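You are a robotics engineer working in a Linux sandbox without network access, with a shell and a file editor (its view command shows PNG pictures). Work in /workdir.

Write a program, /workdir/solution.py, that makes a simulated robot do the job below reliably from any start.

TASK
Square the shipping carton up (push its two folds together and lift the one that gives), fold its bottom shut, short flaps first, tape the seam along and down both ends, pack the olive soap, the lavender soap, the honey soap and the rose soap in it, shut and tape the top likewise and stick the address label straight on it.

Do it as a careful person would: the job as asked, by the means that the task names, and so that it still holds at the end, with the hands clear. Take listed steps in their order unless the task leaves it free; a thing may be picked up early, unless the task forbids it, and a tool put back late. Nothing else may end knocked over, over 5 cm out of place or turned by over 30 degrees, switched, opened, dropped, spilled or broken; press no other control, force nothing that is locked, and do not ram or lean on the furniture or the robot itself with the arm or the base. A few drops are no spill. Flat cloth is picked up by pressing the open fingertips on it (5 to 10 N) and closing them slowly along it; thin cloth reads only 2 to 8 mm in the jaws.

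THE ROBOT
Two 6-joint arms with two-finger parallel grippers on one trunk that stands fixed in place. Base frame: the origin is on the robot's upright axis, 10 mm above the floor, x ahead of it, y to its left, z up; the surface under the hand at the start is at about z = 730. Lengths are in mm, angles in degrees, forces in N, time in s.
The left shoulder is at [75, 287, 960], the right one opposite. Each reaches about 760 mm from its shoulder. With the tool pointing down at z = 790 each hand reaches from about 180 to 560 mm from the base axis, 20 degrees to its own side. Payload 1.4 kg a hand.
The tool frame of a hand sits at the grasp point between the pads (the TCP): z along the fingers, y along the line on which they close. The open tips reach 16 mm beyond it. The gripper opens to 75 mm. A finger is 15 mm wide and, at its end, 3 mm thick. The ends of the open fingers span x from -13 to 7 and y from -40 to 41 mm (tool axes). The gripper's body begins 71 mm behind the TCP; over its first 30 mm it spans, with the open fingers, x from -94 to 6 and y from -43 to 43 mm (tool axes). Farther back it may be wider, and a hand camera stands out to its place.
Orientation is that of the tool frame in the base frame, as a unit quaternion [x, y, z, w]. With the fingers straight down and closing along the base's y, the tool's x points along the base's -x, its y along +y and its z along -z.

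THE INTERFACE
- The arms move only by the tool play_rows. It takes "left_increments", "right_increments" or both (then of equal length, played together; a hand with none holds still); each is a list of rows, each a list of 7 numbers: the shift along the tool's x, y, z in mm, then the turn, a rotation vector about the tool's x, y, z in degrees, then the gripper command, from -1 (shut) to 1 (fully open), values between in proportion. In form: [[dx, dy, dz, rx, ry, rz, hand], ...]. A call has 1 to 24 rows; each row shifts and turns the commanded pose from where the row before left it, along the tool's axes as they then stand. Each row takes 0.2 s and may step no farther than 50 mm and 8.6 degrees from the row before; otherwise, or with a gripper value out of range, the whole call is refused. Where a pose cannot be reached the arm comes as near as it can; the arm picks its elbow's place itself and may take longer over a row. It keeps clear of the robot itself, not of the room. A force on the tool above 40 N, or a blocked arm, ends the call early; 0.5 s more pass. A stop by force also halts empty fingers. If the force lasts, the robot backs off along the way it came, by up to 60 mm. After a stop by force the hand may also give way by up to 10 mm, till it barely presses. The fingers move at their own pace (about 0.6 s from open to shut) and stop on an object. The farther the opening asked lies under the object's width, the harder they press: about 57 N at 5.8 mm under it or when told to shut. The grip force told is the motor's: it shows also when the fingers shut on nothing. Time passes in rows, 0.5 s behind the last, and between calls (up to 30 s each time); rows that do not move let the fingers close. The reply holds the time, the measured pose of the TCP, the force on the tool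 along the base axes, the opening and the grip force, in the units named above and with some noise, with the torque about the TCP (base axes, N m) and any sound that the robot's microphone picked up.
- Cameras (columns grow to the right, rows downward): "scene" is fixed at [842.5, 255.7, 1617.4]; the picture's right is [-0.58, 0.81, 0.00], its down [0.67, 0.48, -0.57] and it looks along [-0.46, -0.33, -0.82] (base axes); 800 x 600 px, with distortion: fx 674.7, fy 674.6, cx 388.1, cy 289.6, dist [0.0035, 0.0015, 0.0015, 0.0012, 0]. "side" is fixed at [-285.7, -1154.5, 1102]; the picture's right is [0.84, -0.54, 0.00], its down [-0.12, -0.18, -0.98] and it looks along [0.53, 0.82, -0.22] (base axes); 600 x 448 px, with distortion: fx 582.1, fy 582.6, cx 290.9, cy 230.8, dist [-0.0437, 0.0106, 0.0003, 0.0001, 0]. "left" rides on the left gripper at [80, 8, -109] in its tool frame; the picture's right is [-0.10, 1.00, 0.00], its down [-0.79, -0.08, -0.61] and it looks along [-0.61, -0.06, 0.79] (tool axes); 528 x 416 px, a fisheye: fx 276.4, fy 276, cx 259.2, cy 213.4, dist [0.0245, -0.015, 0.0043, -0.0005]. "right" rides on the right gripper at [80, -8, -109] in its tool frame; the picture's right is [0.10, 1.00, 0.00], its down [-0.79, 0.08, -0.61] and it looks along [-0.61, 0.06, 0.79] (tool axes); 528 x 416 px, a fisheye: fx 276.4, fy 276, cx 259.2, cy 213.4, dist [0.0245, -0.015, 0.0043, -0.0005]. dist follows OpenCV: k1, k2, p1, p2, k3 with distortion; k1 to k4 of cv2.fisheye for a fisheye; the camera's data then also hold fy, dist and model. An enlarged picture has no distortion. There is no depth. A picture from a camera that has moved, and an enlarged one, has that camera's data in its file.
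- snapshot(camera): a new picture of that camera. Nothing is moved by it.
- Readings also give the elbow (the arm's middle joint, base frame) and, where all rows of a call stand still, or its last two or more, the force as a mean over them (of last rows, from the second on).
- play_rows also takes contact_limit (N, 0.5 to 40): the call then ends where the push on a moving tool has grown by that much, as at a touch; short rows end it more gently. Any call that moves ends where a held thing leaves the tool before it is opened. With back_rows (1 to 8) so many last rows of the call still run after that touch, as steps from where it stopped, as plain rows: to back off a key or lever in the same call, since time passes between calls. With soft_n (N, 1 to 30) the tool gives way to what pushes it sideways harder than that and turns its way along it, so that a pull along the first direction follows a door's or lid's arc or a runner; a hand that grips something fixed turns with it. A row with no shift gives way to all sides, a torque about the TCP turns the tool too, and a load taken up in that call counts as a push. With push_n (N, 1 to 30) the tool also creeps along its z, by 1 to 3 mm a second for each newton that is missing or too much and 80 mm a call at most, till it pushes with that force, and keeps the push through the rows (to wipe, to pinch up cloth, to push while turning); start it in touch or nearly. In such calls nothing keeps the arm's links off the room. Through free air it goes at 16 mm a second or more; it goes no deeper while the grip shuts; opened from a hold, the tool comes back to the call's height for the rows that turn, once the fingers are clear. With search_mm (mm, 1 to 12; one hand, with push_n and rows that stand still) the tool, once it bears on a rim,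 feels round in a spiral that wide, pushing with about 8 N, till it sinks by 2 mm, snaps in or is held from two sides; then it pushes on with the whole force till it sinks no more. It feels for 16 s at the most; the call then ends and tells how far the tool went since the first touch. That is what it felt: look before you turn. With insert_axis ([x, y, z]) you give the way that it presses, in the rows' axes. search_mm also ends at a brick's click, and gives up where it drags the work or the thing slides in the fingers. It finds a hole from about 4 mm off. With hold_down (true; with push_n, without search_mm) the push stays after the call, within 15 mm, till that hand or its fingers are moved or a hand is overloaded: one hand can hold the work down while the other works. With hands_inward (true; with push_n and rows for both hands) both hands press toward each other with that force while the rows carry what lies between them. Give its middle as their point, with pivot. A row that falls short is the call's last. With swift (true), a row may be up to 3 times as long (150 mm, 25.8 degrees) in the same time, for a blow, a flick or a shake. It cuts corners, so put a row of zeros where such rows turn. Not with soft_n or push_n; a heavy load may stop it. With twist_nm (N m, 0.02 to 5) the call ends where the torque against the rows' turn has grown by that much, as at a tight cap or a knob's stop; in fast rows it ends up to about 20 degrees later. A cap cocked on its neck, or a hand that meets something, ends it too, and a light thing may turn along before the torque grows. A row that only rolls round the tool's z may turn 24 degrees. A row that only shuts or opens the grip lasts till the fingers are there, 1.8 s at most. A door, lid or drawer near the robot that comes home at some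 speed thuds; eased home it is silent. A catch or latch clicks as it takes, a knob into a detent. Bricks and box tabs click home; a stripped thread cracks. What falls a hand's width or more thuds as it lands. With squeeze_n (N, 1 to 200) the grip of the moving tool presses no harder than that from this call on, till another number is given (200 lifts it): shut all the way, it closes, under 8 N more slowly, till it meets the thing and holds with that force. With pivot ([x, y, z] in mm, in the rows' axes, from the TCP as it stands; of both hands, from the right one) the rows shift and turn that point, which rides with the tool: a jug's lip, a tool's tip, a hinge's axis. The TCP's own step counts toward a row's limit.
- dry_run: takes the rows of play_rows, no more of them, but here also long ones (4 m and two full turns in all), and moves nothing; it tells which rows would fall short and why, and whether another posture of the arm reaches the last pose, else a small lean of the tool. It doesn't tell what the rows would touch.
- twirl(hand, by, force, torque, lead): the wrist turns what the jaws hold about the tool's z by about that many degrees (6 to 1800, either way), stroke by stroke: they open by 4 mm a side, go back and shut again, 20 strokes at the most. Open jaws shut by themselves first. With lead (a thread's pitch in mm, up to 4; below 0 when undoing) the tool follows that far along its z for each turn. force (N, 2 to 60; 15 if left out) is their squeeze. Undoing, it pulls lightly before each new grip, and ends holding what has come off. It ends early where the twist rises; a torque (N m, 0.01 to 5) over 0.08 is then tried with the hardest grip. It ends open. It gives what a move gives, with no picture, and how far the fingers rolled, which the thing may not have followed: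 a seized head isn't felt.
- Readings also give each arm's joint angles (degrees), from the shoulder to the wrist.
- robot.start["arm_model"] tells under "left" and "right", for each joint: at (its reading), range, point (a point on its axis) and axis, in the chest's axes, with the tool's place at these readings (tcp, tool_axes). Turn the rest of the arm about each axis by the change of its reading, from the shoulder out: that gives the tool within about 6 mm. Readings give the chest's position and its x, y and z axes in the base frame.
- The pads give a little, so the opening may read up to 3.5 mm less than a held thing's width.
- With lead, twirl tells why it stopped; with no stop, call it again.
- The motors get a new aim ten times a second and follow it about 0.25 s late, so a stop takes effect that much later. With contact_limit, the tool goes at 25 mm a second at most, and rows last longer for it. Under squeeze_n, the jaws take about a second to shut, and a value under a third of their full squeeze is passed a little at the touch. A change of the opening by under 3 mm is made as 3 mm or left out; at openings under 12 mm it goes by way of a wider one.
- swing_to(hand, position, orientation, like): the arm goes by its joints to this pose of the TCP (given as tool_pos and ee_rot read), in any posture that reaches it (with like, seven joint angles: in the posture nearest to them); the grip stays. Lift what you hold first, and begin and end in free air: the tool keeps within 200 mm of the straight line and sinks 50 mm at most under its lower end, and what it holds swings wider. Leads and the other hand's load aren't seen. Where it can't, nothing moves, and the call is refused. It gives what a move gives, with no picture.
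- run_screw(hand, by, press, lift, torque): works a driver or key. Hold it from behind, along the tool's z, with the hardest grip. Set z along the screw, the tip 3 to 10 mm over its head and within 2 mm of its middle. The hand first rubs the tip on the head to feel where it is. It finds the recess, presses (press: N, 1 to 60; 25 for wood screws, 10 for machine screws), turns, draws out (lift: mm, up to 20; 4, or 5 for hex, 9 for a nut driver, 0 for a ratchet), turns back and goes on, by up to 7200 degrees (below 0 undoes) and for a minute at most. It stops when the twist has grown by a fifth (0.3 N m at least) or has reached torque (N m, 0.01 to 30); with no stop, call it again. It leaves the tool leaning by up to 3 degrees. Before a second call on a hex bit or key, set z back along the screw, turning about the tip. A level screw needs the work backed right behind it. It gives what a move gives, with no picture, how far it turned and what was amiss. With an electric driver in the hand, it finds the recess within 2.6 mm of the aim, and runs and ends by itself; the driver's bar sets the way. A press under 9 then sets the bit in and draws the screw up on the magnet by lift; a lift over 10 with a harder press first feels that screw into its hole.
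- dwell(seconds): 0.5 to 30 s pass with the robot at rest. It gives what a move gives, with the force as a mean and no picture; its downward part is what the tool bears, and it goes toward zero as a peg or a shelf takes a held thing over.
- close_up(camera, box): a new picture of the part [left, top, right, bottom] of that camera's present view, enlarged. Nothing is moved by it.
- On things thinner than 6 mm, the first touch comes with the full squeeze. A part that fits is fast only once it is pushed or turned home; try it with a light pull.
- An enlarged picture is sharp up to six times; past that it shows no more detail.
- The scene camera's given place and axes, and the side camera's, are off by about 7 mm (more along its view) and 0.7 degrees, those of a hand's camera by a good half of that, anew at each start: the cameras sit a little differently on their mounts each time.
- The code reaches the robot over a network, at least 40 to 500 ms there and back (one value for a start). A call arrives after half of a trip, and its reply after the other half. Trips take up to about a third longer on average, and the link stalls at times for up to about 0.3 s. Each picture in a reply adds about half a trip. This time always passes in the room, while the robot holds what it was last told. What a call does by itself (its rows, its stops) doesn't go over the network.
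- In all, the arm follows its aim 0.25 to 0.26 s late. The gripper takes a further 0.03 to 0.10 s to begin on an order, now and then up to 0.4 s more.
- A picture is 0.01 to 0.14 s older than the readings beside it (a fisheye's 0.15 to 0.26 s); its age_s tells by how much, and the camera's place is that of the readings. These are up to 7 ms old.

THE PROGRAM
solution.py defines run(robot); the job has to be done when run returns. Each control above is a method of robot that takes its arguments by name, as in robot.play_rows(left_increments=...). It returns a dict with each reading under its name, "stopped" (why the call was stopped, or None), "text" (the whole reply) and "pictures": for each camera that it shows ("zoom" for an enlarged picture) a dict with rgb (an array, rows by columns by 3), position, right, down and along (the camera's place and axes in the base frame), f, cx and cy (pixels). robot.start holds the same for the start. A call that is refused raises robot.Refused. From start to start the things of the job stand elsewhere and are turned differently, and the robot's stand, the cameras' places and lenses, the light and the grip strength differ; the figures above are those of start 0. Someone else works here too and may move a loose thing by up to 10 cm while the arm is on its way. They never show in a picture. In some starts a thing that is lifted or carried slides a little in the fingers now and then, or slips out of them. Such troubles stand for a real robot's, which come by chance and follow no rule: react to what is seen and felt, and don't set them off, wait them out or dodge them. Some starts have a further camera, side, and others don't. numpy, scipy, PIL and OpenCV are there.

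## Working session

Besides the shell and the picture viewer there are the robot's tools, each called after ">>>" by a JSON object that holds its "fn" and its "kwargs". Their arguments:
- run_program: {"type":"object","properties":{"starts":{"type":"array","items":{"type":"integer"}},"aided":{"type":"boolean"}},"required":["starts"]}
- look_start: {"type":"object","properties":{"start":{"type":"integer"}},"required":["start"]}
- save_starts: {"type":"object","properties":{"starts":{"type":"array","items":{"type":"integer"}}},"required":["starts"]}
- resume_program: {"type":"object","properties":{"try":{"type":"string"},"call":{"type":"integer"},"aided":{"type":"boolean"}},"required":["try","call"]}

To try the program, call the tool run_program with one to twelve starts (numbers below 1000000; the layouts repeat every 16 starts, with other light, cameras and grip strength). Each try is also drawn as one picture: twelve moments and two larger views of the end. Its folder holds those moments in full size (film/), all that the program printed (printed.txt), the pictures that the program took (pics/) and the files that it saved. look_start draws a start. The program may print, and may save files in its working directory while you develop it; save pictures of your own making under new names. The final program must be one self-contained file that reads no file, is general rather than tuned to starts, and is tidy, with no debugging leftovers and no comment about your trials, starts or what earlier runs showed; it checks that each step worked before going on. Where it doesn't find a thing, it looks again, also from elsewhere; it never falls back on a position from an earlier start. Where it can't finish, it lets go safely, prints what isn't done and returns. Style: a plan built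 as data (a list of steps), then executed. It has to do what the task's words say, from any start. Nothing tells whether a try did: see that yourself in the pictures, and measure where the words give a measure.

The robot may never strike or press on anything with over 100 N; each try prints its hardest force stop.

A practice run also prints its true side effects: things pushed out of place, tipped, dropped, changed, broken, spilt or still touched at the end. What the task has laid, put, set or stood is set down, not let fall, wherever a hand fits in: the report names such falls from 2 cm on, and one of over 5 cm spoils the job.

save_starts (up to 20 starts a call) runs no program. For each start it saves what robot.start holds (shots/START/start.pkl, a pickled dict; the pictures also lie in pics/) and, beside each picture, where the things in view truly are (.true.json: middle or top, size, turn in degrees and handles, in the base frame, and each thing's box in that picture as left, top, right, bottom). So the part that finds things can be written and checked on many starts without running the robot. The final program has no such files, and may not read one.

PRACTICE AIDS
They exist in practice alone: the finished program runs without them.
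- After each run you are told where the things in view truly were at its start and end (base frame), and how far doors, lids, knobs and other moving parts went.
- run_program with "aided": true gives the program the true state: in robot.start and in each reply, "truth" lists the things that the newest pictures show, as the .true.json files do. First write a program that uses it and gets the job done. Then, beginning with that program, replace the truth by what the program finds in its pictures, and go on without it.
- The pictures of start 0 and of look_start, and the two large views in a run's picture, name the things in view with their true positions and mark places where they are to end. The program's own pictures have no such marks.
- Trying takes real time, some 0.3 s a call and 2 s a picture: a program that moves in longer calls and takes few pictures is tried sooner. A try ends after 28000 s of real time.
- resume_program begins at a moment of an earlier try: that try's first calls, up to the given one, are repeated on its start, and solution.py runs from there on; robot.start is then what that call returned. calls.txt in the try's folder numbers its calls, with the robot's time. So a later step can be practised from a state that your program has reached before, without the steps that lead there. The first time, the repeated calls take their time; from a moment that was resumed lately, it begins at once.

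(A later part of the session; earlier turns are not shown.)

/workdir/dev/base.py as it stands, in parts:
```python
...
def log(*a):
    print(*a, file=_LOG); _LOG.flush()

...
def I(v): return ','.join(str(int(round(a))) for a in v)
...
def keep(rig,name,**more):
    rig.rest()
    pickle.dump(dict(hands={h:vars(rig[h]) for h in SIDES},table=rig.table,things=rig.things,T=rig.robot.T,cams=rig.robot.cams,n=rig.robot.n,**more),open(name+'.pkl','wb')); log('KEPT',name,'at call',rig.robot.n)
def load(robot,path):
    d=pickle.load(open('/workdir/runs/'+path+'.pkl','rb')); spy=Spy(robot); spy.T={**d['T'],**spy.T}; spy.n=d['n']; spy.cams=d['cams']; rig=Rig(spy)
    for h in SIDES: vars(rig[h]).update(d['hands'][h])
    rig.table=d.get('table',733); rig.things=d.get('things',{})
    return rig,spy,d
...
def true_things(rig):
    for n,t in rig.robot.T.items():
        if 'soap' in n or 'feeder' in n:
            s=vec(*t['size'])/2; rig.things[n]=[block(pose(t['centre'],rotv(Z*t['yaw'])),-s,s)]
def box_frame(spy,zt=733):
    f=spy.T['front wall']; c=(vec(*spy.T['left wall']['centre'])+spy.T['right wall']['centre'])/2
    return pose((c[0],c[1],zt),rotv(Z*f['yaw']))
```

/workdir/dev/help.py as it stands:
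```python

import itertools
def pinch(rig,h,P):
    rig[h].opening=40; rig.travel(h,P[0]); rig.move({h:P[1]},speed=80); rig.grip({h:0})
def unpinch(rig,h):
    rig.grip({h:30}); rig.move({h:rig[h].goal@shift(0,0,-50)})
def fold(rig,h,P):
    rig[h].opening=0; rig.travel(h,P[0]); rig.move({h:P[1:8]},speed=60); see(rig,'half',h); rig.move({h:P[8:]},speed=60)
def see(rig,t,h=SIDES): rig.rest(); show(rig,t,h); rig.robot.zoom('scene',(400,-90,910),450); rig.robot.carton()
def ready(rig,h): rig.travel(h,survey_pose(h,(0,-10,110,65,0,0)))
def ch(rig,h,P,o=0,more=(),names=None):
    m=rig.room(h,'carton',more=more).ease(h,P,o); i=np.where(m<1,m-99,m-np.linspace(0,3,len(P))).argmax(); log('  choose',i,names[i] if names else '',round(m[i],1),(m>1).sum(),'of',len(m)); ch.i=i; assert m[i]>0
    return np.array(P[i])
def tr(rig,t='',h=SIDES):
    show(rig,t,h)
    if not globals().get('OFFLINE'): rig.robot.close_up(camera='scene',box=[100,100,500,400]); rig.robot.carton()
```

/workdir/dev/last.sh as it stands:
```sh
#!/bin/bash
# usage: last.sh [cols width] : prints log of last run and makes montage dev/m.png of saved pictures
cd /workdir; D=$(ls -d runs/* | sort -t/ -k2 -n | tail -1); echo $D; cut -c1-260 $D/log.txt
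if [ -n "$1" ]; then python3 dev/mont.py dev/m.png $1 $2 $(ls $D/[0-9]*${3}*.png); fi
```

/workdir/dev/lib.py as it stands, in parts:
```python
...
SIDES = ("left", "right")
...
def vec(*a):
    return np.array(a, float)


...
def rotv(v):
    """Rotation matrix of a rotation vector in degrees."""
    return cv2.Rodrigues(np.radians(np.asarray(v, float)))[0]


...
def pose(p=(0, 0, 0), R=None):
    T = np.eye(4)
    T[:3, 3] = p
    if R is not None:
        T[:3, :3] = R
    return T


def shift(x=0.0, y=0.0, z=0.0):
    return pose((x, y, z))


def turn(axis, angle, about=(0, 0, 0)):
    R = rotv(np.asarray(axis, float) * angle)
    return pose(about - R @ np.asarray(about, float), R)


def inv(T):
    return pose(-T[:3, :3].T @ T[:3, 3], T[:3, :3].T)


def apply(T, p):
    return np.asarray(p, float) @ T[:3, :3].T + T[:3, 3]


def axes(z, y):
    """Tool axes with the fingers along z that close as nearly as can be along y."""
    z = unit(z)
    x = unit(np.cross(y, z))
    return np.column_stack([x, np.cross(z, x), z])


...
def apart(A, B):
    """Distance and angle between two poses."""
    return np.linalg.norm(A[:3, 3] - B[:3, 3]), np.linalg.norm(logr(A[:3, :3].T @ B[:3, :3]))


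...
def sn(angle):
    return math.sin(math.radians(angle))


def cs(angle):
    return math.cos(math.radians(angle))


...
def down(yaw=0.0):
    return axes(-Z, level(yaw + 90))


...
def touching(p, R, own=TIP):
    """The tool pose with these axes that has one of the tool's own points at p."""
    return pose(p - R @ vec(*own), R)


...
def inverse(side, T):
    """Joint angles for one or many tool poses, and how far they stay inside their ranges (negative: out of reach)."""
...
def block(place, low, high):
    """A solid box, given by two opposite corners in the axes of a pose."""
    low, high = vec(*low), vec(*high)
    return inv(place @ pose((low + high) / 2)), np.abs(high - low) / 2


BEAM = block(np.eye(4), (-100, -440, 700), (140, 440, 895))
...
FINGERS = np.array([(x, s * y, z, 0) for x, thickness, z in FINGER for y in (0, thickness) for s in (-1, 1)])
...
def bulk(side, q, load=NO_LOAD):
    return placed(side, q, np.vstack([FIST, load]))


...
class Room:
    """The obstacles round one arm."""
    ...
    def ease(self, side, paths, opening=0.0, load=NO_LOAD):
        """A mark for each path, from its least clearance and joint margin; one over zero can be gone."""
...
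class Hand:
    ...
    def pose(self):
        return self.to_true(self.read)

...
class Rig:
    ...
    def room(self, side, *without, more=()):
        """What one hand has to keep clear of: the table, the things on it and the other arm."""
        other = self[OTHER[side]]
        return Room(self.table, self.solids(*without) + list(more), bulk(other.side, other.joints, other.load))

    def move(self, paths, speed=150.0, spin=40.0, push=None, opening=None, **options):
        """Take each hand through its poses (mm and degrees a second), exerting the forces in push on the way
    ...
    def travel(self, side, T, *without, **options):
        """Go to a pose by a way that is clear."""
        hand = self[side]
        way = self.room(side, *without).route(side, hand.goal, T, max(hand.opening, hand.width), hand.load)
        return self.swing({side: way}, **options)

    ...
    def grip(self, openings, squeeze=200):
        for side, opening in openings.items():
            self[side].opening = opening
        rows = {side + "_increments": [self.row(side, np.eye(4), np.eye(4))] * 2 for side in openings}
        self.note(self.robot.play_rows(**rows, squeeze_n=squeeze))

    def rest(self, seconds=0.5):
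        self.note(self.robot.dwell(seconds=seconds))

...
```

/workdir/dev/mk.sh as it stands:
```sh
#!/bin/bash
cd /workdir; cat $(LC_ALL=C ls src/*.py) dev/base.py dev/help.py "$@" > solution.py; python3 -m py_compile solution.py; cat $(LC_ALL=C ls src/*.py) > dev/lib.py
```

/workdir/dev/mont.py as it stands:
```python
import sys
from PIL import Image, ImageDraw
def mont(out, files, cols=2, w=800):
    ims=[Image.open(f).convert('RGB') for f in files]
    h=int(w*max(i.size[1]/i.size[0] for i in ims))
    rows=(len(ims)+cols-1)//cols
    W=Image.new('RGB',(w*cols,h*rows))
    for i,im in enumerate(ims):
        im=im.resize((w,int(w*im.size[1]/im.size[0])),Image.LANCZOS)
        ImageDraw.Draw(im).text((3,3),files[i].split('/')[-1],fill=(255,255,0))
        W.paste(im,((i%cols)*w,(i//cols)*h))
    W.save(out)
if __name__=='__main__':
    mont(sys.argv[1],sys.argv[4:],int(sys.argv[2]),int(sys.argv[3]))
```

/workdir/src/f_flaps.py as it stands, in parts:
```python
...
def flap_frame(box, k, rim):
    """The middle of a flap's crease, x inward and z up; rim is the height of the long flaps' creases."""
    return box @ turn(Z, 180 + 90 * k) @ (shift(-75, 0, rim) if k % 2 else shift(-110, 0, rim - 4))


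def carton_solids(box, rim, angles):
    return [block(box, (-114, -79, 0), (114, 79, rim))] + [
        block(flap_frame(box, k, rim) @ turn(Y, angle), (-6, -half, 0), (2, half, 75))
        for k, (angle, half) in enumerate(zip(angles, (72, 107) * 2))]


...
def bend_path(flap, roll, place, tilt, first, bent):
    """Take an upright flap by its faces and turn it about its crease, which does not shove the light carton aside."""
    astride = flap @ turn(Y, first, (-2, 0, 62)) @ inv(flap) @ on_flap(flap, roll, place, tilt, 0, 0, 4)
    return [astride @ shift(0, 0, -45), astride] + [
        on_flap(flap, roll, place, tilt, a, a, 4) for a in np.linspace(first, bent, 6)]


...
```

>>> {"fn": "resume_program", "kwargs": {"try": "017_start7", "call": 204, "aided": true}}

```text
start 7: the program ran to its end; ended at 419 s after 63 calls; force stops 1, the hardest at 47 N; side effects: so carton left bottom is still touched; so carton back bottom is still touched; picture: runs/033_start7/film.png
truly, at the start (base frame, mm): shipping carton middle [412.0, -76.0, 735.0], turned -89.0 degrees; olive soap middle [323.0, 152.0, 750.0], turned 177.0 degrees; shipping carton inside top [372.0, -76.0, 812.0], turned -89.0 degrees; lavender soap middle [348.0, 287.0, 750.0], turned -26.0 degrees; honey soap middle [444.0, 115.0, 750.0], turned -3.0 degrees; rose soap middle [493.0, 283.0, 750.0], turned -161.0 degrees; address label middle [551.0, 151.0, 808.0], turned -89.0 degrees; shipping carton left bottom flap middle [331.0, -42.0, 742.0], turned to 0.0 degrees (shut 90.0, open 0.0); shipping carton front bottom flap middle [328.0, -77.0, 735.0], turned to 0.0 degrees (shut 90.0, open 0.0); shipping carton left wall middle [411.0, -41.0, 742.0], turned to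 2.0 degrees (shut 90.0, open 0.0); shipping carton back bottom flap middle [330.0, -227.0, 744.0], turned to 0.0 degrees (shut 90.0, open 0.0); shipping carton left top flap middle [491.0, -39.0, 742.0], turned to 0.0 degrees (shut 90.0, open 0.0); label feeder middle [589.0, 152.0, 771.0], turned -89.0 degrees; shipping carton back wall middle [414.0, -226.0, 744.0], turned to 178.0 degrees (shut 90.0, open 0.0); shipping carton front top flap middle [496.0, -74.0, 735.0], turned to 0.0 degrees (shut 90.0, open 0.0); shipping carton right bottom flap middle [335.0, -262.0, 738.0], turned to -0.0 degrees (shut 90.0, open 0.0)
truly, at the end (base frame, mm): shipping carton middle [385.0, -131.0, 853.0], turned -60.0 degrees; olive soap middle [323.0, 152.0, 750.0], turned 177.0 degrees; shipping carton inside top [451.0, -93.0, 894.0], turned -60.0 degrees; lavender soap middle [348.0, 287.0, 750.0], turned -26.0 degrees; honey soap middle [444.0, 115.0, 750.0], turned -3.0 degrees; rose soap middle [493.0, 283.0, 750.0], turned -161.0 degrees; address label middle [551.0, 151.0, 808.0], turned -89.0 degrees; shipping carton left bottom flap middle [409.0, -22.0, 924.0], turned to 42.8 degrees (shut 90.0, open 0.0); shipping carton back bottom flap middle [519.0, -62.0, 939.0], turned to 2.8 degrees (shut 90.0, open 0.0); shipping carton front bottom flap middle [384.0, -131.0, 937.0], turned to -0.1 degrees (shut 90.0, open 0.0); shipping carton left wall middle [398.0, 2.0, 854.0], turned to 87.4 degrees (shut 90.0, open 0.0); shipping carton back wall middle [522.0, -60.0, 855.0], turned to 92.6 degrees (shut 90.0, open 0.0); shipping carton right bottom flap middle [491.0, -159.0, 897.0], turned to 87.7 degrees (shut 90.0, open 0.0); shipping carton left top flap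 middle [399.0, 2.0, 774.0], turned to 0.7 degrees (shut 90.0, open 0.0); shipping carton back top flap middle [522.0, -60.0, 771.0], turned to 0.8 degrees (shut 90.0, open 0.0); shipping carton right wall middle [509.0, -193.0, 854.0], turned to 87.4 degrees (shut 90.0, open 0.0)
truly, parts that move: shipping carton left bottom flap turns from 90 (shut) to 0 (open) degrees: 0 at the start, -0.9 to 59.4 on the way, 42.8 at the end; shipping carton front bottom flap turns from 90 (shut) to 0 (open) degrees: 0 at the start, -0.1 to 1.4 on the way, -0.1 at the end; shipping carton left wall turns from 90 (shut) to 0 (open) degrees: 2 at the start, 2 to 92.4 on the way, 87.4 at the end; shipping carton back bottom flap turns from 90 (shut) to 0 (open) degrees: 0 at the start, -2.3 to 13 on the way, 2.8 at the end; shipping carton left top flap turns from 90 (shut) to 0 (open) degrees: 0 at the start, 0 to 1.2 on the way, 0.7 at the end; shipping carton back wall turns from 90 (shut) to 0 (open) degrees: 178 at the start, 87.6 to 178 on the way, 92.6 at the end; shipping carton front top flap turns from 90 (shut) to 0 (open) degrees: 0 at the start, -27.4 to 1.7 on the way, -14.8 at the end; shipping carton right bottom flap turns from 90 (shut) to 0 (open) degrees: -0 at the start, -0 to 150.1 on the way, 87.7 at the end
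```

```bash
cd /workdir && dev/last.sh 3 440
```

```text
runs/033_start7
[208] free |l 437,-30,1011 e1,1,-1 1d F3,-2,1 M2,-2,-1 w29.5
  T  295,-67,855 -83.0 90 W 90 90 b 0,-0,-0,0 t ?,0,?,-1
  choose 7 (1, 15, -15, -15, 0) 14.8 3 of 36
[217] down |r 411,-151,902 e2,-11,3 5d F0,-2,8 M-29,0,3 w43.9
  T  339,-102,855 -74.0 90 W ? 93 b 0,113,-0,-2 t ?,0,-1,2
  choose 4 (1, 30, -10, 0) 17.2 4 of 6
[224] creased |r 407,-206,884 e-3,2,-1 1d F-3,0,0 M4,2,2 w20.9
  T  339,-110,855 -73.0 90 W 86 94 b 0,150,-0,-1 t ?,0,-1,1
[228] off |r 404,-191,1005 e-2,2,-1 0d F-2,-1,-1 M2,-2,-1 w64.4
  T  339,-111,855 -73.0 90 W 87 93 b 0,102,-0,-1 t ?,0,-1,1
  choose 25 (-1, -15, 15, 15, 0) 10.8 3 of 36
[236] down |r 396,-48,905 e2,21,7 6d F-3,0,10 M30,9,1 w47.2
  T  363,-137,855 -74.0 90 W 87 93 b 28,88,-0,-1 t 1,?,-1,1
  choose 4 (-1, -30, 10, 0) 17.0 2 of 6
[243] creased |r 363,0,887 e-3,5,2 1d F-2,-1,8 M-11,37,-2 w45.7
  T  341,-98,879 -74.0 91 W 88 92 b 55,88,-0,-1 t 1,?,-0,1
[246] off |r 369,-19,1004 e-1,2,-2 1d F-3,-3,-1 M3,-3,-2 w64.1
  T  348,-129,855 -74.0 90 W 87 93 b 26,88,-0,-1 t 1,?,0,1
KEPT short at call 249
  choose 13 (-1, -65, 30, 20) 20.5 9 of 24
[255] far 42 |l 443,-33,968 e6,-11,18 5d F-1,5,16 M-27,179,-77 w16.9
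  T  335,-140,852 -75.0 87 W 87 93 b 34,88,-0,5 t 1,?,?,1
  choose 5 (1, -20, 30, -35) 26.8 18 of 36
  [258] stopped in row 13 (right hand): the force on the tool passed its limit at 47 N (the readings are from after the stop)
[259] near |l 460,0,975 e23,23,25 13d F1,3,5 M-47,101,4 w16.6 |r 389,-122,985 e0,0,0 0d F-2,-4,6 M-42,-2,-10 w0.0
  T  389,-126,850 -61.0 85 W 87 93 b 35,88,1,5 t 1,0,-26,1
[265] held |l 450,-9,946 e68,-7,54 21d F-5,8,28 M-27,-78,12 w47.5
  T  385,-131,853 -60.0 89 W 87 93 b 43,88,-0,3 t 1,0,-15,1
KEPT held at call 267
```

View /workdir/dev/m.png

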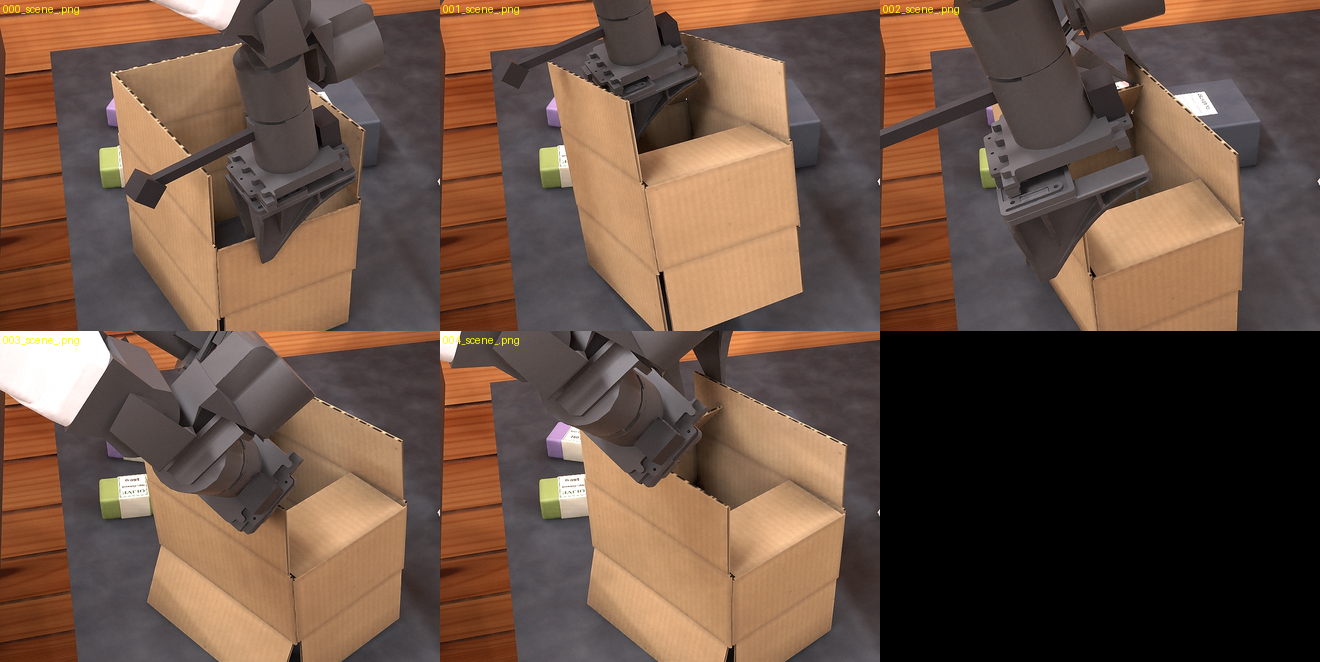

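```bash
cd /workdir
cat >> src/f_flaps.py <<'E'


def ramp_path(flap, place, tilt, lean_in, end):
    """Fold a flap by its top edge under the fingers' slanted edge. The push is so steep that the carton stays put."""
    R = flap[:3, :3] @ rotv(Y * lean_in) @ rotv(X * tilt) @ axes(-Z, Y)
    lower = -np.sign(tilt)
    stages = [(0, 75, (-16, 5 * lower, 3))] + [(a, 75, (-24, 8 * lower, -6)) for a in (30, 40, 50)] + [
        (a, 47, (-6, 3 * lower, 16)) for a in np.linspace(65, end, 5)]
    poses = [touching(apply(flap @ turn(Y, a), (-4, place, r)), R, own) for a, r, own in stages]
    return [pose(flap[:3, :3] @ (-6, 0, up)) @ poses[0] for up in (45, 8)] + poses
E
cat > dev/exp.py <<'E'
def run(robot):
    rig,spy,d=load(robot,'017_start7/up'); L,R=rig['left'],rig['right']; true_things(rig); off=globals().get('OFFLINE')
    B=pose((393,-60,733),rotv(Z*-84)); H=166.5; A=[0,0,0,0]; prod=lambda *a:list(itertools.product(*a))
    def upd(): rig.things['carton']=carton_solids(B,H,A)
    upd(); rig.grip({'left':0}); rig.move({'left':shift(-20,0,0)@L.pose},speed=60); B=shift(-20,0,0)@B; unpinch(rig,'left'); tr(rig,'free','left')
    if not off: B=box_frame(spy)
    upd(); ready(rig,'left'); B1=pose((420,-80,733),rotv(Z*-80)); h='right'
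    F=flap_frame(B1,0,H); P=bend_path(F,1,15,-15,0,52); M=B@inv(B1)
    R.opening=46; rig.travel(h,M@P[0]); rig.move({h:M@P[1]},speed=80); rig.grip({h:0}); rig.move({h:P[1]},speed=70); unpinch(rig,h); B=B1; upd(); ready(rig,h); tr(rig,'set')
    if not off: B=box_frame(spy)
    upd(); keep(rig,'set',B=B)
    h='left'; S=carton_solids(B,H,A); op=prod((0,),(0,10,-10),(20,25))
    P=ch(rig,h,[ramp_path(flap_frame(B,0,H),*a,120) for a in op],more=[S[2],S[4],S[3]],names=op)
    L.opening=0; rig.travel(h,P[0]); rig.move({h:P[1:4]},speed=40); see(rig,'k0 30',h); rig.move({h:P[4:7]},speed=40); tr(rig,'65',h); rig.move({h:P[7:]},speed=40); rig.rest(1.5); see(rig,'120',h)
    rig.move({h:shift(0,0,120)@L.goal}); A[0]=70; upd(); ready(rig,h)
    h='right'; S=carton_solids(B,H,A); op=prod((26,),(0,),(20,))
    P=ch(rig,h,[ramp_path(flap_frame(B,2,H),*a,105) for a in op],more=[S[2],S[4]],names=op)
    R.opening=0; rig.travel(h,P[0]); rig.move({h:P[1:4]},speed=40); tr(rig,'k2 30',h); rig.move({h:P[4:]},speed=40)
    W=B@touching((-55,26,H-34),axes((-sn(20),0,-cs(20)),Y)); log(apart(W,P[-1])); rig.move({h:W},speed=40); see(rig,'wedge',h); keep(rig,'wedge',B=B)
    h='left'; op=prod((75,90),(-30,-45,-55),(10,0,20))
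    PP=[ramp_path(flap_frame(B,3,H),*a,90) for a in op]; ch(rig,h,[p[:6] for p in PP],more=[S[2]],names=op); P=PP[ch.i]
    rig.travel(h,P[0]); rig.move({h:P[1:4]},speed=40); see(rig,'near 30'); rig.move({h:P[4:6]},speed=40); see(rig,'near 50')
    rig.move({'right':shift(0,0,125)@R.goal},speed=80); tr(rig,'out'); rig.move({h:P[6:]},speed=40); see(rig,'near 90',h); keep(rig,'near',B=B)
E
dev/mk.sh dev/exp.py && python3 dev/fake.py 017_start7/up 2>&1 | cut -c1-200 | tail -30
```

```text
[208] free |l 440,-34,1011 e0,0,0 0d F0,0,0 M0,0,0 w30.0
[216] set |l 305,300,993 e0,0,0 0d F0,0,0 M0,0,0 w30.0 |r 305,-300,993 e0,0,0 0d F0,0,0 M0,0,0 w30.0
KEPT set at call 217
  choose 1 (0, 0, 25) -48.6 0 of 6
Traceback (most recent call last):
  File "/workdir/dev/fake.py", line 20, in <module>
    f=Fake(pickle.load(open('/workdir/runs/'+sys.argv[1]+'.pkl','rb'))); S.run(f); print('robot s',round(f.t))
                                                                         ~~~~~^^^
  File "/workdir/solution.py", line 863, in run
    P=ch(rig,h,[ramp_path(flap_frame(B,0,H),*a,120) for a in op],more=[S[2],S[4],S[3]],names=op)
  File "/workdir/solution.py", line 846, in ch
    m=rig.room(h,'carton',more=more).ease(h,P,o); i=np.where(m<1,m-99,m-np.linspace(0,3,len(P))).argmax(); log('  choose',i,names[i] if names else '',round(m[i],1),(m>1).sum(),'of',len(m)); ch.i=i; as
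                                                                                                                                                                                                        
AssertionError
```

```bash
cd /workdir && cat > dev/t1.py <<'E'
import sys; sys.path.insert(0,'dev')
from lib import *
import itertools
prod=lambda *a:list(itertools.product(*a))
for H in (166.5,91):
  for yaw in (-80,):
    print('H',H,'yaw',yaw,' cols: k0 L,R | k2 L,R | wedge R | near L ')
    for x in (380,420,460):
      row=[]
      for y in (-120,-60,0,60):
        B=pose((x,y,738),rotv(Z*yaw)); S=carton_solids(B,H,[0]*4); o=[]
        for k,pl in ((0,0),(2,26)):
          for h in SIDES:
            o.append(Room(738,[BEAM]).ease(h,[ramp_path(flap_frame(B,k,H),pl,t,20,110) for t in ((0,10,-10) if k==0 else (0,))]).max())
        W=B@touching((-55,26,H-34),axes((-sn(20),0,-cs(20)),Y))
        o.append(Room(738,[BEAM]).ease('right',[[W,shift(0,0,110)@W]]).max())
        o.append(Room(738,[BEAM,S[2]],bulk('right',inverse('right',W)[0])).ease('left',[ramp_path(flap_frame(B,3,H),*a,90)[:6] for a in prod((75,90),(-30,-45,-55,30,45,55),(10,0,20))]).max())
        row.append(' '.join(f'{v:4.0f}' for v in o))
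      print(x,' || '.join(row))
E
python3 dev/t1.py
```

```text
H 166.5 yaw -80  cols: k0 L,R | k2 L,R | wedge R | near L 
380  -60   18  -69    7   23  -12 ||  -46    9  -53   -5   13  -12 ||  -38   -3  -43  -14    2  -12 ||  -29  -25  -24  -41   -8  -12
420  -64   16  -87   -0   14  -12 ||  -47    6  -55  -18   13  -12 ||  -36  -10  -51  -34    3  -12 ||  -25  -34  -38  -60  -20  -12
460  -81   11 -106  -22   -1  -12 ||  -51   -3  -76  -33  -12  -12 ||  -39  -29  -48  -54  -21  -12 ||  -27  -36  -48  -79  -42   -0
H 91 yaw -80  cols: k0 L,R | k2 L,R | wedge R | near L 
380  -52   27  -55    7   26  -12 ||  -46   27  -32   -5   13  -12 ||  -38   25   -8  -13    2  -12 ||  -29   11    5  -20   -8   -8
420  -53   27  -74   11   27  -12 ||  -41   27  -41    1   17  -12 ||  -33   21  -26   -8    7  -12 ||  -25    2   -4  -35   -3  -12
460  -58   27  -93   14   27  -12 ||  -42   27  -62   -7   21  -12 ||  -33   13  -37  -30    3  -12 ||  -20  -19  -23  -56  -20  -12
```

```bash
cd /workdir && cat > dev/t1.py <<'E'
import sys; sys.path.insert(0,'dev')
from lib import *
import itertools
prod=lambda *a:list(itertools.product(*a))
for H in (166.5,91):
  for yaw in (-70,-55):
    print('H',H,'yaw',yaw,' cols: k0 R | k2 R | wedge R | near L ;y=-180,-120,-60,0')
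    for x in (380,420,460):
      row=[]
      for y in (-180,-120,-60,0):
        B=pose((x,y,738),rotv(Z*yaw)); S=carton_solids(B,H,[0]*4); o=[]
        for k,pl in ((0,0),(2,26)):
            o.append(Room(738,[BEAM]).ease('right',[ramp_path(flap_frame(B,k,H),pl,t,20,110) for t in ((0,10,-10) if k==0 else (0,))]).max())
        W=B@touching((-48,26,H-25),axes((-sn(28),0,-cs(28)),Y))
        o.append(Room(738,[BEAM]).ease('right',[[W,shift(0,0,110)@W]]).max())
        op=prod((90,),(-30,-45,-55,-65),(10,0,20))
        m=Room(738,[BEAM,S[2]],bulk('right',inverse('right',W)[0])).ease('left',[ramp_path(flap_frame(B,3,H),*a,90)[:6] for a in op]); o.append(m.max())
        row.append(' '.join(f'{v:4.0f}' for v in o)+str(op[m.argmax()][1:]))
      print(x,' || '.join(row))
E
python3 dev/t1.py; cat dev/u.py | head -60
```

```text
H 166.5 yaw -70  cols: k0 R | k2 R | wedge R | near L ;y=-180,-120,-60,0
380   27    9    9   25(-65, 0) ||   25    8   14   25(-65, 0) ||   16    2   18   25(-65, 10) ||    5  -17   17   25(-65, 10)
420   26   -1   -1   25(-65, 0) ||   23   -5    4   25(-65, 0) ||   13  -22    5   25(-65, 10) ||   -3  -34   -3   25(-65, 10)
460   24  -18  -17   25(-65, 0) ||   17  -27  -17   25(-65, 10) ||    5  -33  -23   25(-65, 10) ||  -23  -54  -25   25(-65, 10)
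H 166.5 yaw -55  cols: k0 R | k2 R | wedge R | near L ;y=-180,-120,-60,0
380   11    2   -6   25(-65, 0) ||   19    1   -3   25(-65, 0) ||   26   -6   -2   25(-65, 0) ||   15  -25   -8   25(-65, 10)
420    9   -8  -18   25(-65, 0) ||   16  -12  -18   25(-65, 0) ||   21  -30  -27   25(-65, 0) ||    7  -34  -26   25(-65, 10)
460    6  -23  -43   25(-65, 0) ||   13  -35  -38   25(-65, 0) ||   11  -31  -32   25(-65, 0) ||  -14  -54  -45   22(-65, 10)
H 91 yaw -70  cols: k0 R | k2 R | wedge R | near L ;y=-180,-120,-60,0
380   27   27   27   25(-65, 0) ||   27   21   27   25(-65, 10) ||   27   11   27   25(-65, 10) ||   27    2   22   23(-65, 10)
420   27   27   25   25(-65, 0) ||   27   26   27   25(-65, 0) ||   27   16   27   25(-65, 10) ||   27   -8   24   25(-65, 10)
460   27   18   14   25(-65, 0) ||   27   13   17   25(-65, 10) ||   27  -10   13   25(-65, 10) ||   18  -30   -3   25(-65, 10)
H 91 yaw -55  cols: k0 R | k2 R | wedge R | near L ;y=-180,-120,-60,0
380   19   27   20   25(-65, 0) ||   26   27   23   25(-65, 0) ||   27   25   25   25(-65, 10) ||   27   14   23   16(-55, 10)
420   16   21   10   25(-65, 0) ||   22   19   12   25(-65, 0) ||   27   13   11   25(-65, 10) ||   27  -13    3   23(-65, 10)
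460    9   11   -7   25(-65, 0) ||   19    7   -8   25(-65, 0) ||   24  -13  -20   25(-65, 0) ||   18  -29  -24   25(-65, 10)
import sys,os; sys.path.insert(0,'/workdir/dev')
from lib import *
import pickle,glob
np.set_printoptions(precision=1,suppress=True,linewidth=200)
def views(path):
    out=[]
    for d in pickle.load(open(path,'rb')):
        v=View.__new__(View); vars(v).update(d); out.append(v)
    return out
def plan_view(v,F,xr,yr,z,res=0.5,grid=20):
    xs=np.arange(xr[0],xr[1],res); ys=np.arange(yr[1],yr[0],-res)
    G=np.stack([*np.meshgrid(xs,ys),np.full((len(ys),len(xs)),float(z))],-1)
    im=v.sample(apply(F,G))[...,::-1].copy(); o=im.copy()
    if grid:
        for x in range(int(np.ceil(xr[0]/grid))*grid,xr[1],grid):
            u=int(round((x-xr[0])/res)); cv2.line(o,(u,0),(u,9999),(0,255,0) if x else (0,255,255)); cv2.putText(im,str(x),(u+1,10),0,.33,(255,255,255))
        for y in range(int(np.ceil(yr[0]/grid))*grid,yr[1],grid):
            u=int(round((yr[1]-y)/res)); cv2.line(o,(0,u),(9999,u),(0,255,0) if y else (0,255,255)); cv2.putText(im,str(y),(1,u-1),0,.33,(255,255,255))
    return cv2.addWeighted(im,.75,o,.25,0)
def why(side,P,solids,opening=0,other=None,load=NO_LOAD):
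    q,m=inverse(side,np.array(P)); print('q',q,'margin',m)
    print('solids',[Room(0,[s]).clearance(side,q,opening,load).round() for s in solids], 'other',Room(0,[],other).clearance(side,q,opening,load).round())
```

```bash
cd /workdir && cat dev/map.py | head -50; ls dev; python3 dev/map.py; ls -la dev/*.png
```

```text
import sys; sys.path.insert(0,'/workdir/src')
from a_kin import *
import pickle
tiles=[]
for i in range(16):
    d=pickle.load(open(f'/workdir/shots/{i}/start.pkl','rb')); p=d['pictures']['scene']
    xs=np.arange(1000,0,-3.333); ys=np.arange(500,-833,-3.333)
    G=np.stack([*np.meshgrid(xs,ys,indexing='ij'),np.full((len(xs),len(ys)),740.)],-1)-p['position']
    z=G@p['along']; u=p['cx']+p['f']*(G@p['right'])/z; v=p['cy']+p['f']*(G@p['down'])/z
    im=cv2.remap(p['rgb'],u.astype('f'),v.astype('f'),cv2.INTER_LINEAR)[:300,:400,::-1].copy()
    for x in (200,400,600,800): cv2.line(im,(0,int((1000-x)*.3)),(400,int((1000-x)*.3)),(0,160,0))
    for y in (300,0,-300,-600): cv2.line(im,(int((500-y)*.3),0),(int((500-y)*.3),300),(0,160,0) if y else (0,255,255))
    cv2.putText(im,str(i),(5,20),0,.7,(255,255,255),2)
    tiles.append(im)
cv2.imwrite('/workdir/dev/m.png',np.vstack([np.hstack(tiles[k:k+4]) for k in range(0,16,4)]))
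all0.png
all1.png
ba.py
ba2.py
ba3.pkl
ba3.py
ba4.py
base.py
exp.py
exp1.py
exp2.py
exp_long.py
fake.py
help.py
last.sh
lib.py
m.png
m2.png
map.py
mk.sh
mont.py
t.py
t1.py
u.py
-rw-r--r-- 1 agent agent 2439122 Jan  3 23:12 dev/all0.png
-rw-r--r-- 1 agent agent 2404385 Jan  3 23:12 dev/all1.png
-rw-r--r-- 1 agent agent 2464716 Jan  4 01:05 dev/m.png
-rw-r--r-- 1 agent agent 1182336 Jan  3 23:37 dev/m2.png
```

View /workdir/dev/m.png

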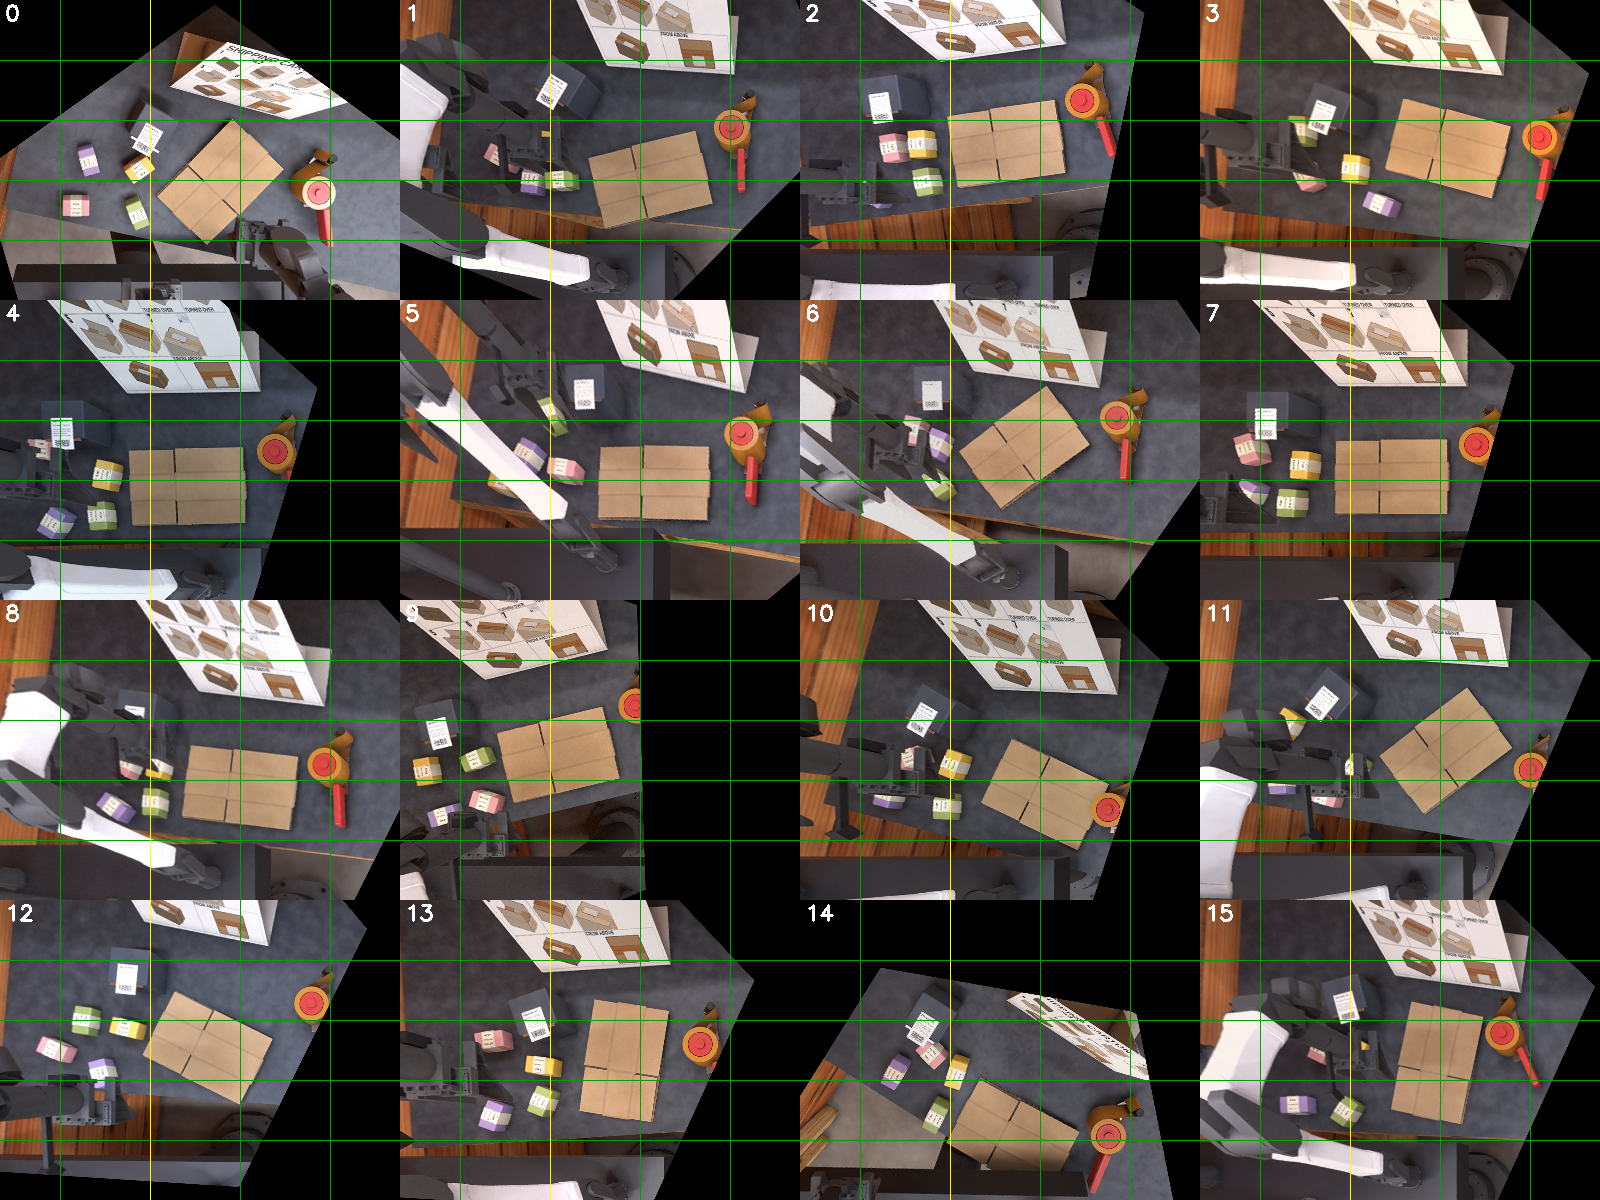

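```bash
cd /workdir && python3 - <<'E'
s=open('src/f_flaps.py').read()
s=s[:s.index('\n\ndef ramp_path')]
s+='''

ATTITUDES = np.array([rotv(Z * way) @ rotv(Y * -tilt) @ rotv(Z * (roll - way)) @ down()
                      for tilt in range(12, 76, 8) for way in range(0, 360, 15) for roll in range(0, 360, 15)])


def ramp_paths(flap, places, end):
    """Ways to fold a flap by its top edge under a sloping side of the shut fingers.

    The push is so steep that the light carton stays put."""
    corners = FINGERS[:28, :3] @ np.swapaxes(ATTITUDES, 1, 2)
    rows = np.arange(len(corners))
    tips = corners[rows, (corners[:, :8] @ vec(sn(32), 0, -cs(32))).argmax(1)]
    behind = corners[:, 8:] - tips[:, None]
    slopes = np.degrees(np.arctan2(behind[..., 2], behind[..., 0]))
    paths = []
    for k in np.flatnonzero(np.abs(slopes.min(1) - 31) < 5):
        ramp = behind[k, slopes[k].argmin()]
        ramp = ramp / math.hypot(ramp[0], ramp[2])
        track = [rotv(Y * a) @ (-4, 0, 75) - ramp * along for a, along in ((0, 16), (30, 28), (40, 28), (50, 28))]
        track += [rotv(Y * a) @ (-4, track[-1][1], 47) for a in np.linspace(65, end, 4)]
        track = [track[0] + (-6, 0, up) for up in (40, 8)] + track
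        paths += [[flap @ pose(p + (0, place, 0) - tips[k], ATTITUDES[k]) for p in track] for place in places]
    return np.array(paths)


def wedge_poses(box, rim, across):
    """Poses that hold both short flaps down, one with the fingertips and one with the heel of the fingers."""
    poses = []
    for tilt in (22, 28, 34):
        for roll in (-12, -6, 0, 6, 12):
            for skew in (-16, -8, 0, 8, 16):
                R = rotv(Z * skew) @ rotv(X * roll) @ rotv(Y * tilt) @ down()
                tip, heel = R @ (-6, 0, 16), R @ (-94, 0, -52)
                paths = [box @ pose(vec(0, y, rim - 2) - (*(tip + heel)[:2] / 2, heel[2]), R) for y in across]
                poses += paths
    return np.array(poses)
'''
open('src/f_flaps.py','w').write(s)
E
dev/mk.sh dev/exp.py; cat > dev/t1.py <<'E'
import sys,time; sys.path.insert(0,'dev')
from lib import *
t=time.time()
R0=ramp_paths(np.eye(4),(-30,0,30),115); R1=ramp_paths(np.eye(4),(0,),90); print(R0.shape,time.time()-t)
for H in (166.5,91):
  for yaw in (-85,-70):
    print('H',H,'yaw',yaw,' cols: k0 R, k2 R | wedge, near L, far R | wedge, far L, near R ;y=-220,-160,-100')
    for x in (380,420,460):
      row=[]
      for y in (-220,-160,-100):
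        B=pose((x,y,738),rotv(Z*yaw)); S=carton_solids(B,H,[0]*4); o=[]; F=[flap_frame(B,k,H) for k in range(4)]
        o.append(Room(738,[BEAM,S[2],S[3],S[4]]).ease('right',F[0]@R0).max())
        o.append(Room(738,[BEAM,S[2],S[4]]).ease('right',F[2]@R0).max())
        for k,s in ((3,1),(1,-1)):
            A=[90,-8,90,-8]; A[k]=45; S=carton_solids(B,H,A)
            W=wedge_poses(B,H,s*vec(20,30,40)); m=Room(738,[BEAM,S[2],S[4]]).ease('right',np.stack([W,shift(0,0,90)@W],1)); o.append(m.max()); W=W[m.argmax()]
            o.append(Room(738,[BEAM,S[5-k],block(B,(-114,-79,0),(114,79,H-25))],bulk('right',inverse('right',W)[0])).ease('left',(F[k]@shift(0,s*90,0)@R1)[:,:6]).max())
            o.append(Room(738,[BEAM,block(B,(-114,-79,0),(114,79,H-25))]).ease('right',F[4-k]@shift(0,s*50,0)@R1).max())
        row.append('{:3.0f} {:3.0f} |{:3.0f} {:3.0f} {:3.0f} |{:3.0f} {:3.0f} {:3.0f}'.format(*o))
      print(x,' || '.join(row))
print(time.time()-t)
E
python3 dev/t1.py
```

```text
(918, 10, 4, 4) 0.11570954322814941
H 166.5 yaw -85  cols: k0 R, k2 R | wedge, near L, far R | wedge, far L, near R ;y=-220,-160,-100
380  26  21 |  6  27  27 |  7  27  27 ||  23  21 |  6  27  27 |  7  27  27 ||  23  27 |  6  27  27 |  6  27  27
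420  26  21 |  6  27  27 |  7  27  27 ||  23  21 |  6  27  27 |  7  27  27 ||  23  26 |  7  27  27 |  6  27  27
460  22  21 |  6  27  27 |  7  26  27 ||  23  21 |  6  27  27 |  7  27  27 ||  23  25 |  6  27  27 |  7  27  27
H 166.5 yaw -70  cols: k0 R, k2 R | wedge, near L, far R | wedge, far L, near R ;y=-220,-160,-100
380  22  26 |  6  13  27 |  6  27  27 ||  26  24 |  6  26  27 |  7  27  27 ||  23  21 |  6  27  27 |  7  27  27
420  20  26 |  6  13  27 |  6  27  27 ||  26  26 |  6  26  27 |  7  27  27 ||  23  21 |  6  27  27 |  7  27  27
460  17  23 |  6  13  27 |  6   8  27 ||  22  22 |  6  13  27 |  6  27  27 ||  23  21 |  6  26  27 |  7  27  27
H 91 yaw -85  cols: k0 R, k2 R | wedge, near L, far R | wedge, far L, near R ;y=-220,-160,-100
380  26  21 |  6  27  27 |  7  27  26 ||  26  21 |  6  27  27 |  7  27  27 ||  26  27 |  6  27  27 |  6  27  27
420  26  22 |  6  27  27 |  7  27  27 ||  26  21 |  6  27  27 |  7  27  27 ||  26  26 |  7  27  27 |  6  27  27
460  26  25 |  6  27  27 |  7  27  27 ||  26  21 |  6  27  27 |  7  27  27 ||  26  25 |  7  27  27 |  7  27  27
H 91 yaw -70  cols: k0 R, k2 R | wedge, near L, far R | wedge, far L, near R ;y=-220,-160,-100
380  24  26 |  6  17  27 |  7  27  27 ||  26  26 |  7  27  27 |  7  27  26 ||  26  21 |  6  27  27 |  7  27  27
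420  22  26 |  6  20  27 |  7  27  27 ||  26  26 |  6  20  27 |  7  27  27 ||  26  21 |  6  27  27 |  7  27  27
460  21  26 |  6  13  27 |  7  27  27 ||  26  26 |  6  26  27 |  7  27  27 ||  26  23 |  6  27  27 |  7  27  27
11.572510242462158
```

```bash
cd /workdir && cat >> dev/help.py <<'E'
def pick(rig,h,P,more,n=None,o=0,dislike=0):
    m=rig.room(h,'carton',more=more).ease(h,P[:,:n],o); i=(m-dislike).argmax(); T=P[i,0]; log('  pick',round(m[i],1),(m>10).sum(),'of',len(m),'z',I(T[:3,2]*100),'x',I(T[:3,0]*100)); assert m[i]>0
    return P[i]
E
cat > dev/exp.py <<'E'
def run(robot):
    rig,spy,d=load(robot,'017_start7/up'); L,R=rig['left'],rig['right']; true_things(rig); off=globals().get('OFFLINE')
    B=pose((393,-60,733),rotv(Z*-84)); H=166.5; A=[0,0,0,0]; prod=lambda *a:list(itertools.product(*a))
    def upd(): rig.things['carton']=carton_solids(B,H,A)
    upd(); rig.grip({'left':0}); rig.move({'left':shift(-20,0,0)@L.pose},speed=60); B=shift(-20,0,0)@B; unpinch(rig,'left'); tr(rig,'free','left')
    if not off: B=box_frame(spy)
    upd(); ready(rig,'left'); B1=pose((430,-150,733),rotv(Z*-80)); h='right'
    F=flap_frame(B1,0,H); P=bend_path(F,1,15,-15,0,52); M=B@inv(B1)
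    R.opening=46; rig.travel(h,M@P[0]); rig.move({h:M@P[1]},speed=80); rig.grip({h:0}); rig.move({h:P[1]},speed=70); unpinch(rig,h); B=B1; upd(); ready(rig,h); tr(rig,'set')
    if not off: B=box_frame(spy)
    upd(); keep(rig,'set',B=B); F=[flap_frame(B,k,H) for k in range(4)]; low=block(B,(-114,-79,0),(114,79,H-25))
    S=carton_solids(B,H,A); P=pick(rig,h,ramp_paths(F[0],(-20,0,20),118),S[2:])
    R.opening=0; rig.travel(h,P[0]); rig.move({h:P[1:4]},speed=40); see(rig,'k0 30',h); rig.move({h:P[4:7]},speed=40); tr(rig,'65',h); rig.move({h:P[7:]},speed=40); rig.rest(1.5); tr(rig,'120',h)
    rig.move({h:shift(0,0,70)@R.goal}); A[0]=70; upd()
    S=carton_solids(B,H,A); P=pick(rig,h,ramp_paths(F[2],(-20,0,20),118),[S[2],S[4]])
    rig.travel(h,P[0]); rig.move({h:P[1:4]},speed=40); see(rig,'k2 30',h); rig.move({h:P[4:]},speed=40); rig.rest(1.5); tr(rig,'120',h); rig.move({h:shift(0,0,70)@R.goal}); A[2]=70; upd()
    S=carton_solids(B,H,[90,-8,90,45]); W=wedge_poses(B,H,(20,25,30,35)); W=pick(rig,h,np.stack([shift(0,0,90)@W,W],1),[S[2],S[4]])
    rig.travel(h,W[0]); rig.move({h:W[1]},speed=60); see(rig,'wedge',h); keep(rig,'wedge',B=B)
    h='left'; L.opening=0; P=pick(rig,h,ramp_paths(F[3],(70,85),90),[S[2],low],6)
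    rig.travel(h,P[0]); rig.move({h:P[1:4]},speed=40); see(rig,'near 30'); rig.move({h:P[4:6]},speed=40); tr(rig,'near 50')
    rig.move({'right':W[0]},speed=80); tr(rig,'out'); rig.move({'right':shift(0,-120,0)@R.goal}); rig.move({h:P[6:]},speed=40); see(rig,'near 90',h); A=[90,0,90,90]; upd(); keep(rig,'near',B=B)
    h='right'; P=pick(rig,h,ramp_paths(F[1],(40,60),90),[low])
    rig.travel(h,P[0]); rig.move({h:P[1:]},speed=40); see(rig,'far 90'); A=[90]*4; upd(); keep(rig,'both',B=B)
E
dev/mk.sh dev/exp.py && python3 dev/fake.py 017_start7/up 2>&1 | cut -c1-200 | grep -v '^\['
```

```text
KEPT set at call 217
  pick 26.4 19 of 918 z 44,-16,-88 x 12,-96,23
  pick 25.3 21 of 918 z 8,86,-50 x -4,-50,-87
  pick 6.3 0 of 300 z -2,56,-83 x -3,83,56
KEPT wedge at call 235
  pick 23.1 15 of 612 z 39,-84,-37 x -92,-32,-24
KEPT near at call 244
  pick 26.6 214 of 612 z 57,-40,-72 x -20,-92,35
KEPT both at call 249
robot s 77
```

```bash
cd /workdir && sed -i 's/ramp_paths(F\[2\],(-20,0,20),118),\[S\[2\],S\[4\]\])/ramp_paths(F[2],(-40,-20,0,20),112),[S[2],S[4],block(B,(60,-79,0),(114,79,H-4))])/' dev/exp.py && dev/mk.sh dev/exp.py && python3 dev/fake.py 017_start7/up 2>&1 | cut -c1-200 | grep -v '^\['
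```

```text
KEPT set at call 217
  pick 26.4 19 of 918 z 44,-16,-88 x 12,-96,23
  pick 16.1 13 of 1224 z 12,32,-94 x -44,87,24
  pick 6.3 0 of 300 z -2,56,-83 x -3,83,56
KEPT wedge at call 235
  pick 23.1 15 of 612 z 39,-84,-37 x -92,-32,-24
KEPT near at call 244
  pick 26.6 214 of 612 z 57,-40,-72 x -20,-92,35
KEPT both at call 249
robot s 75
```

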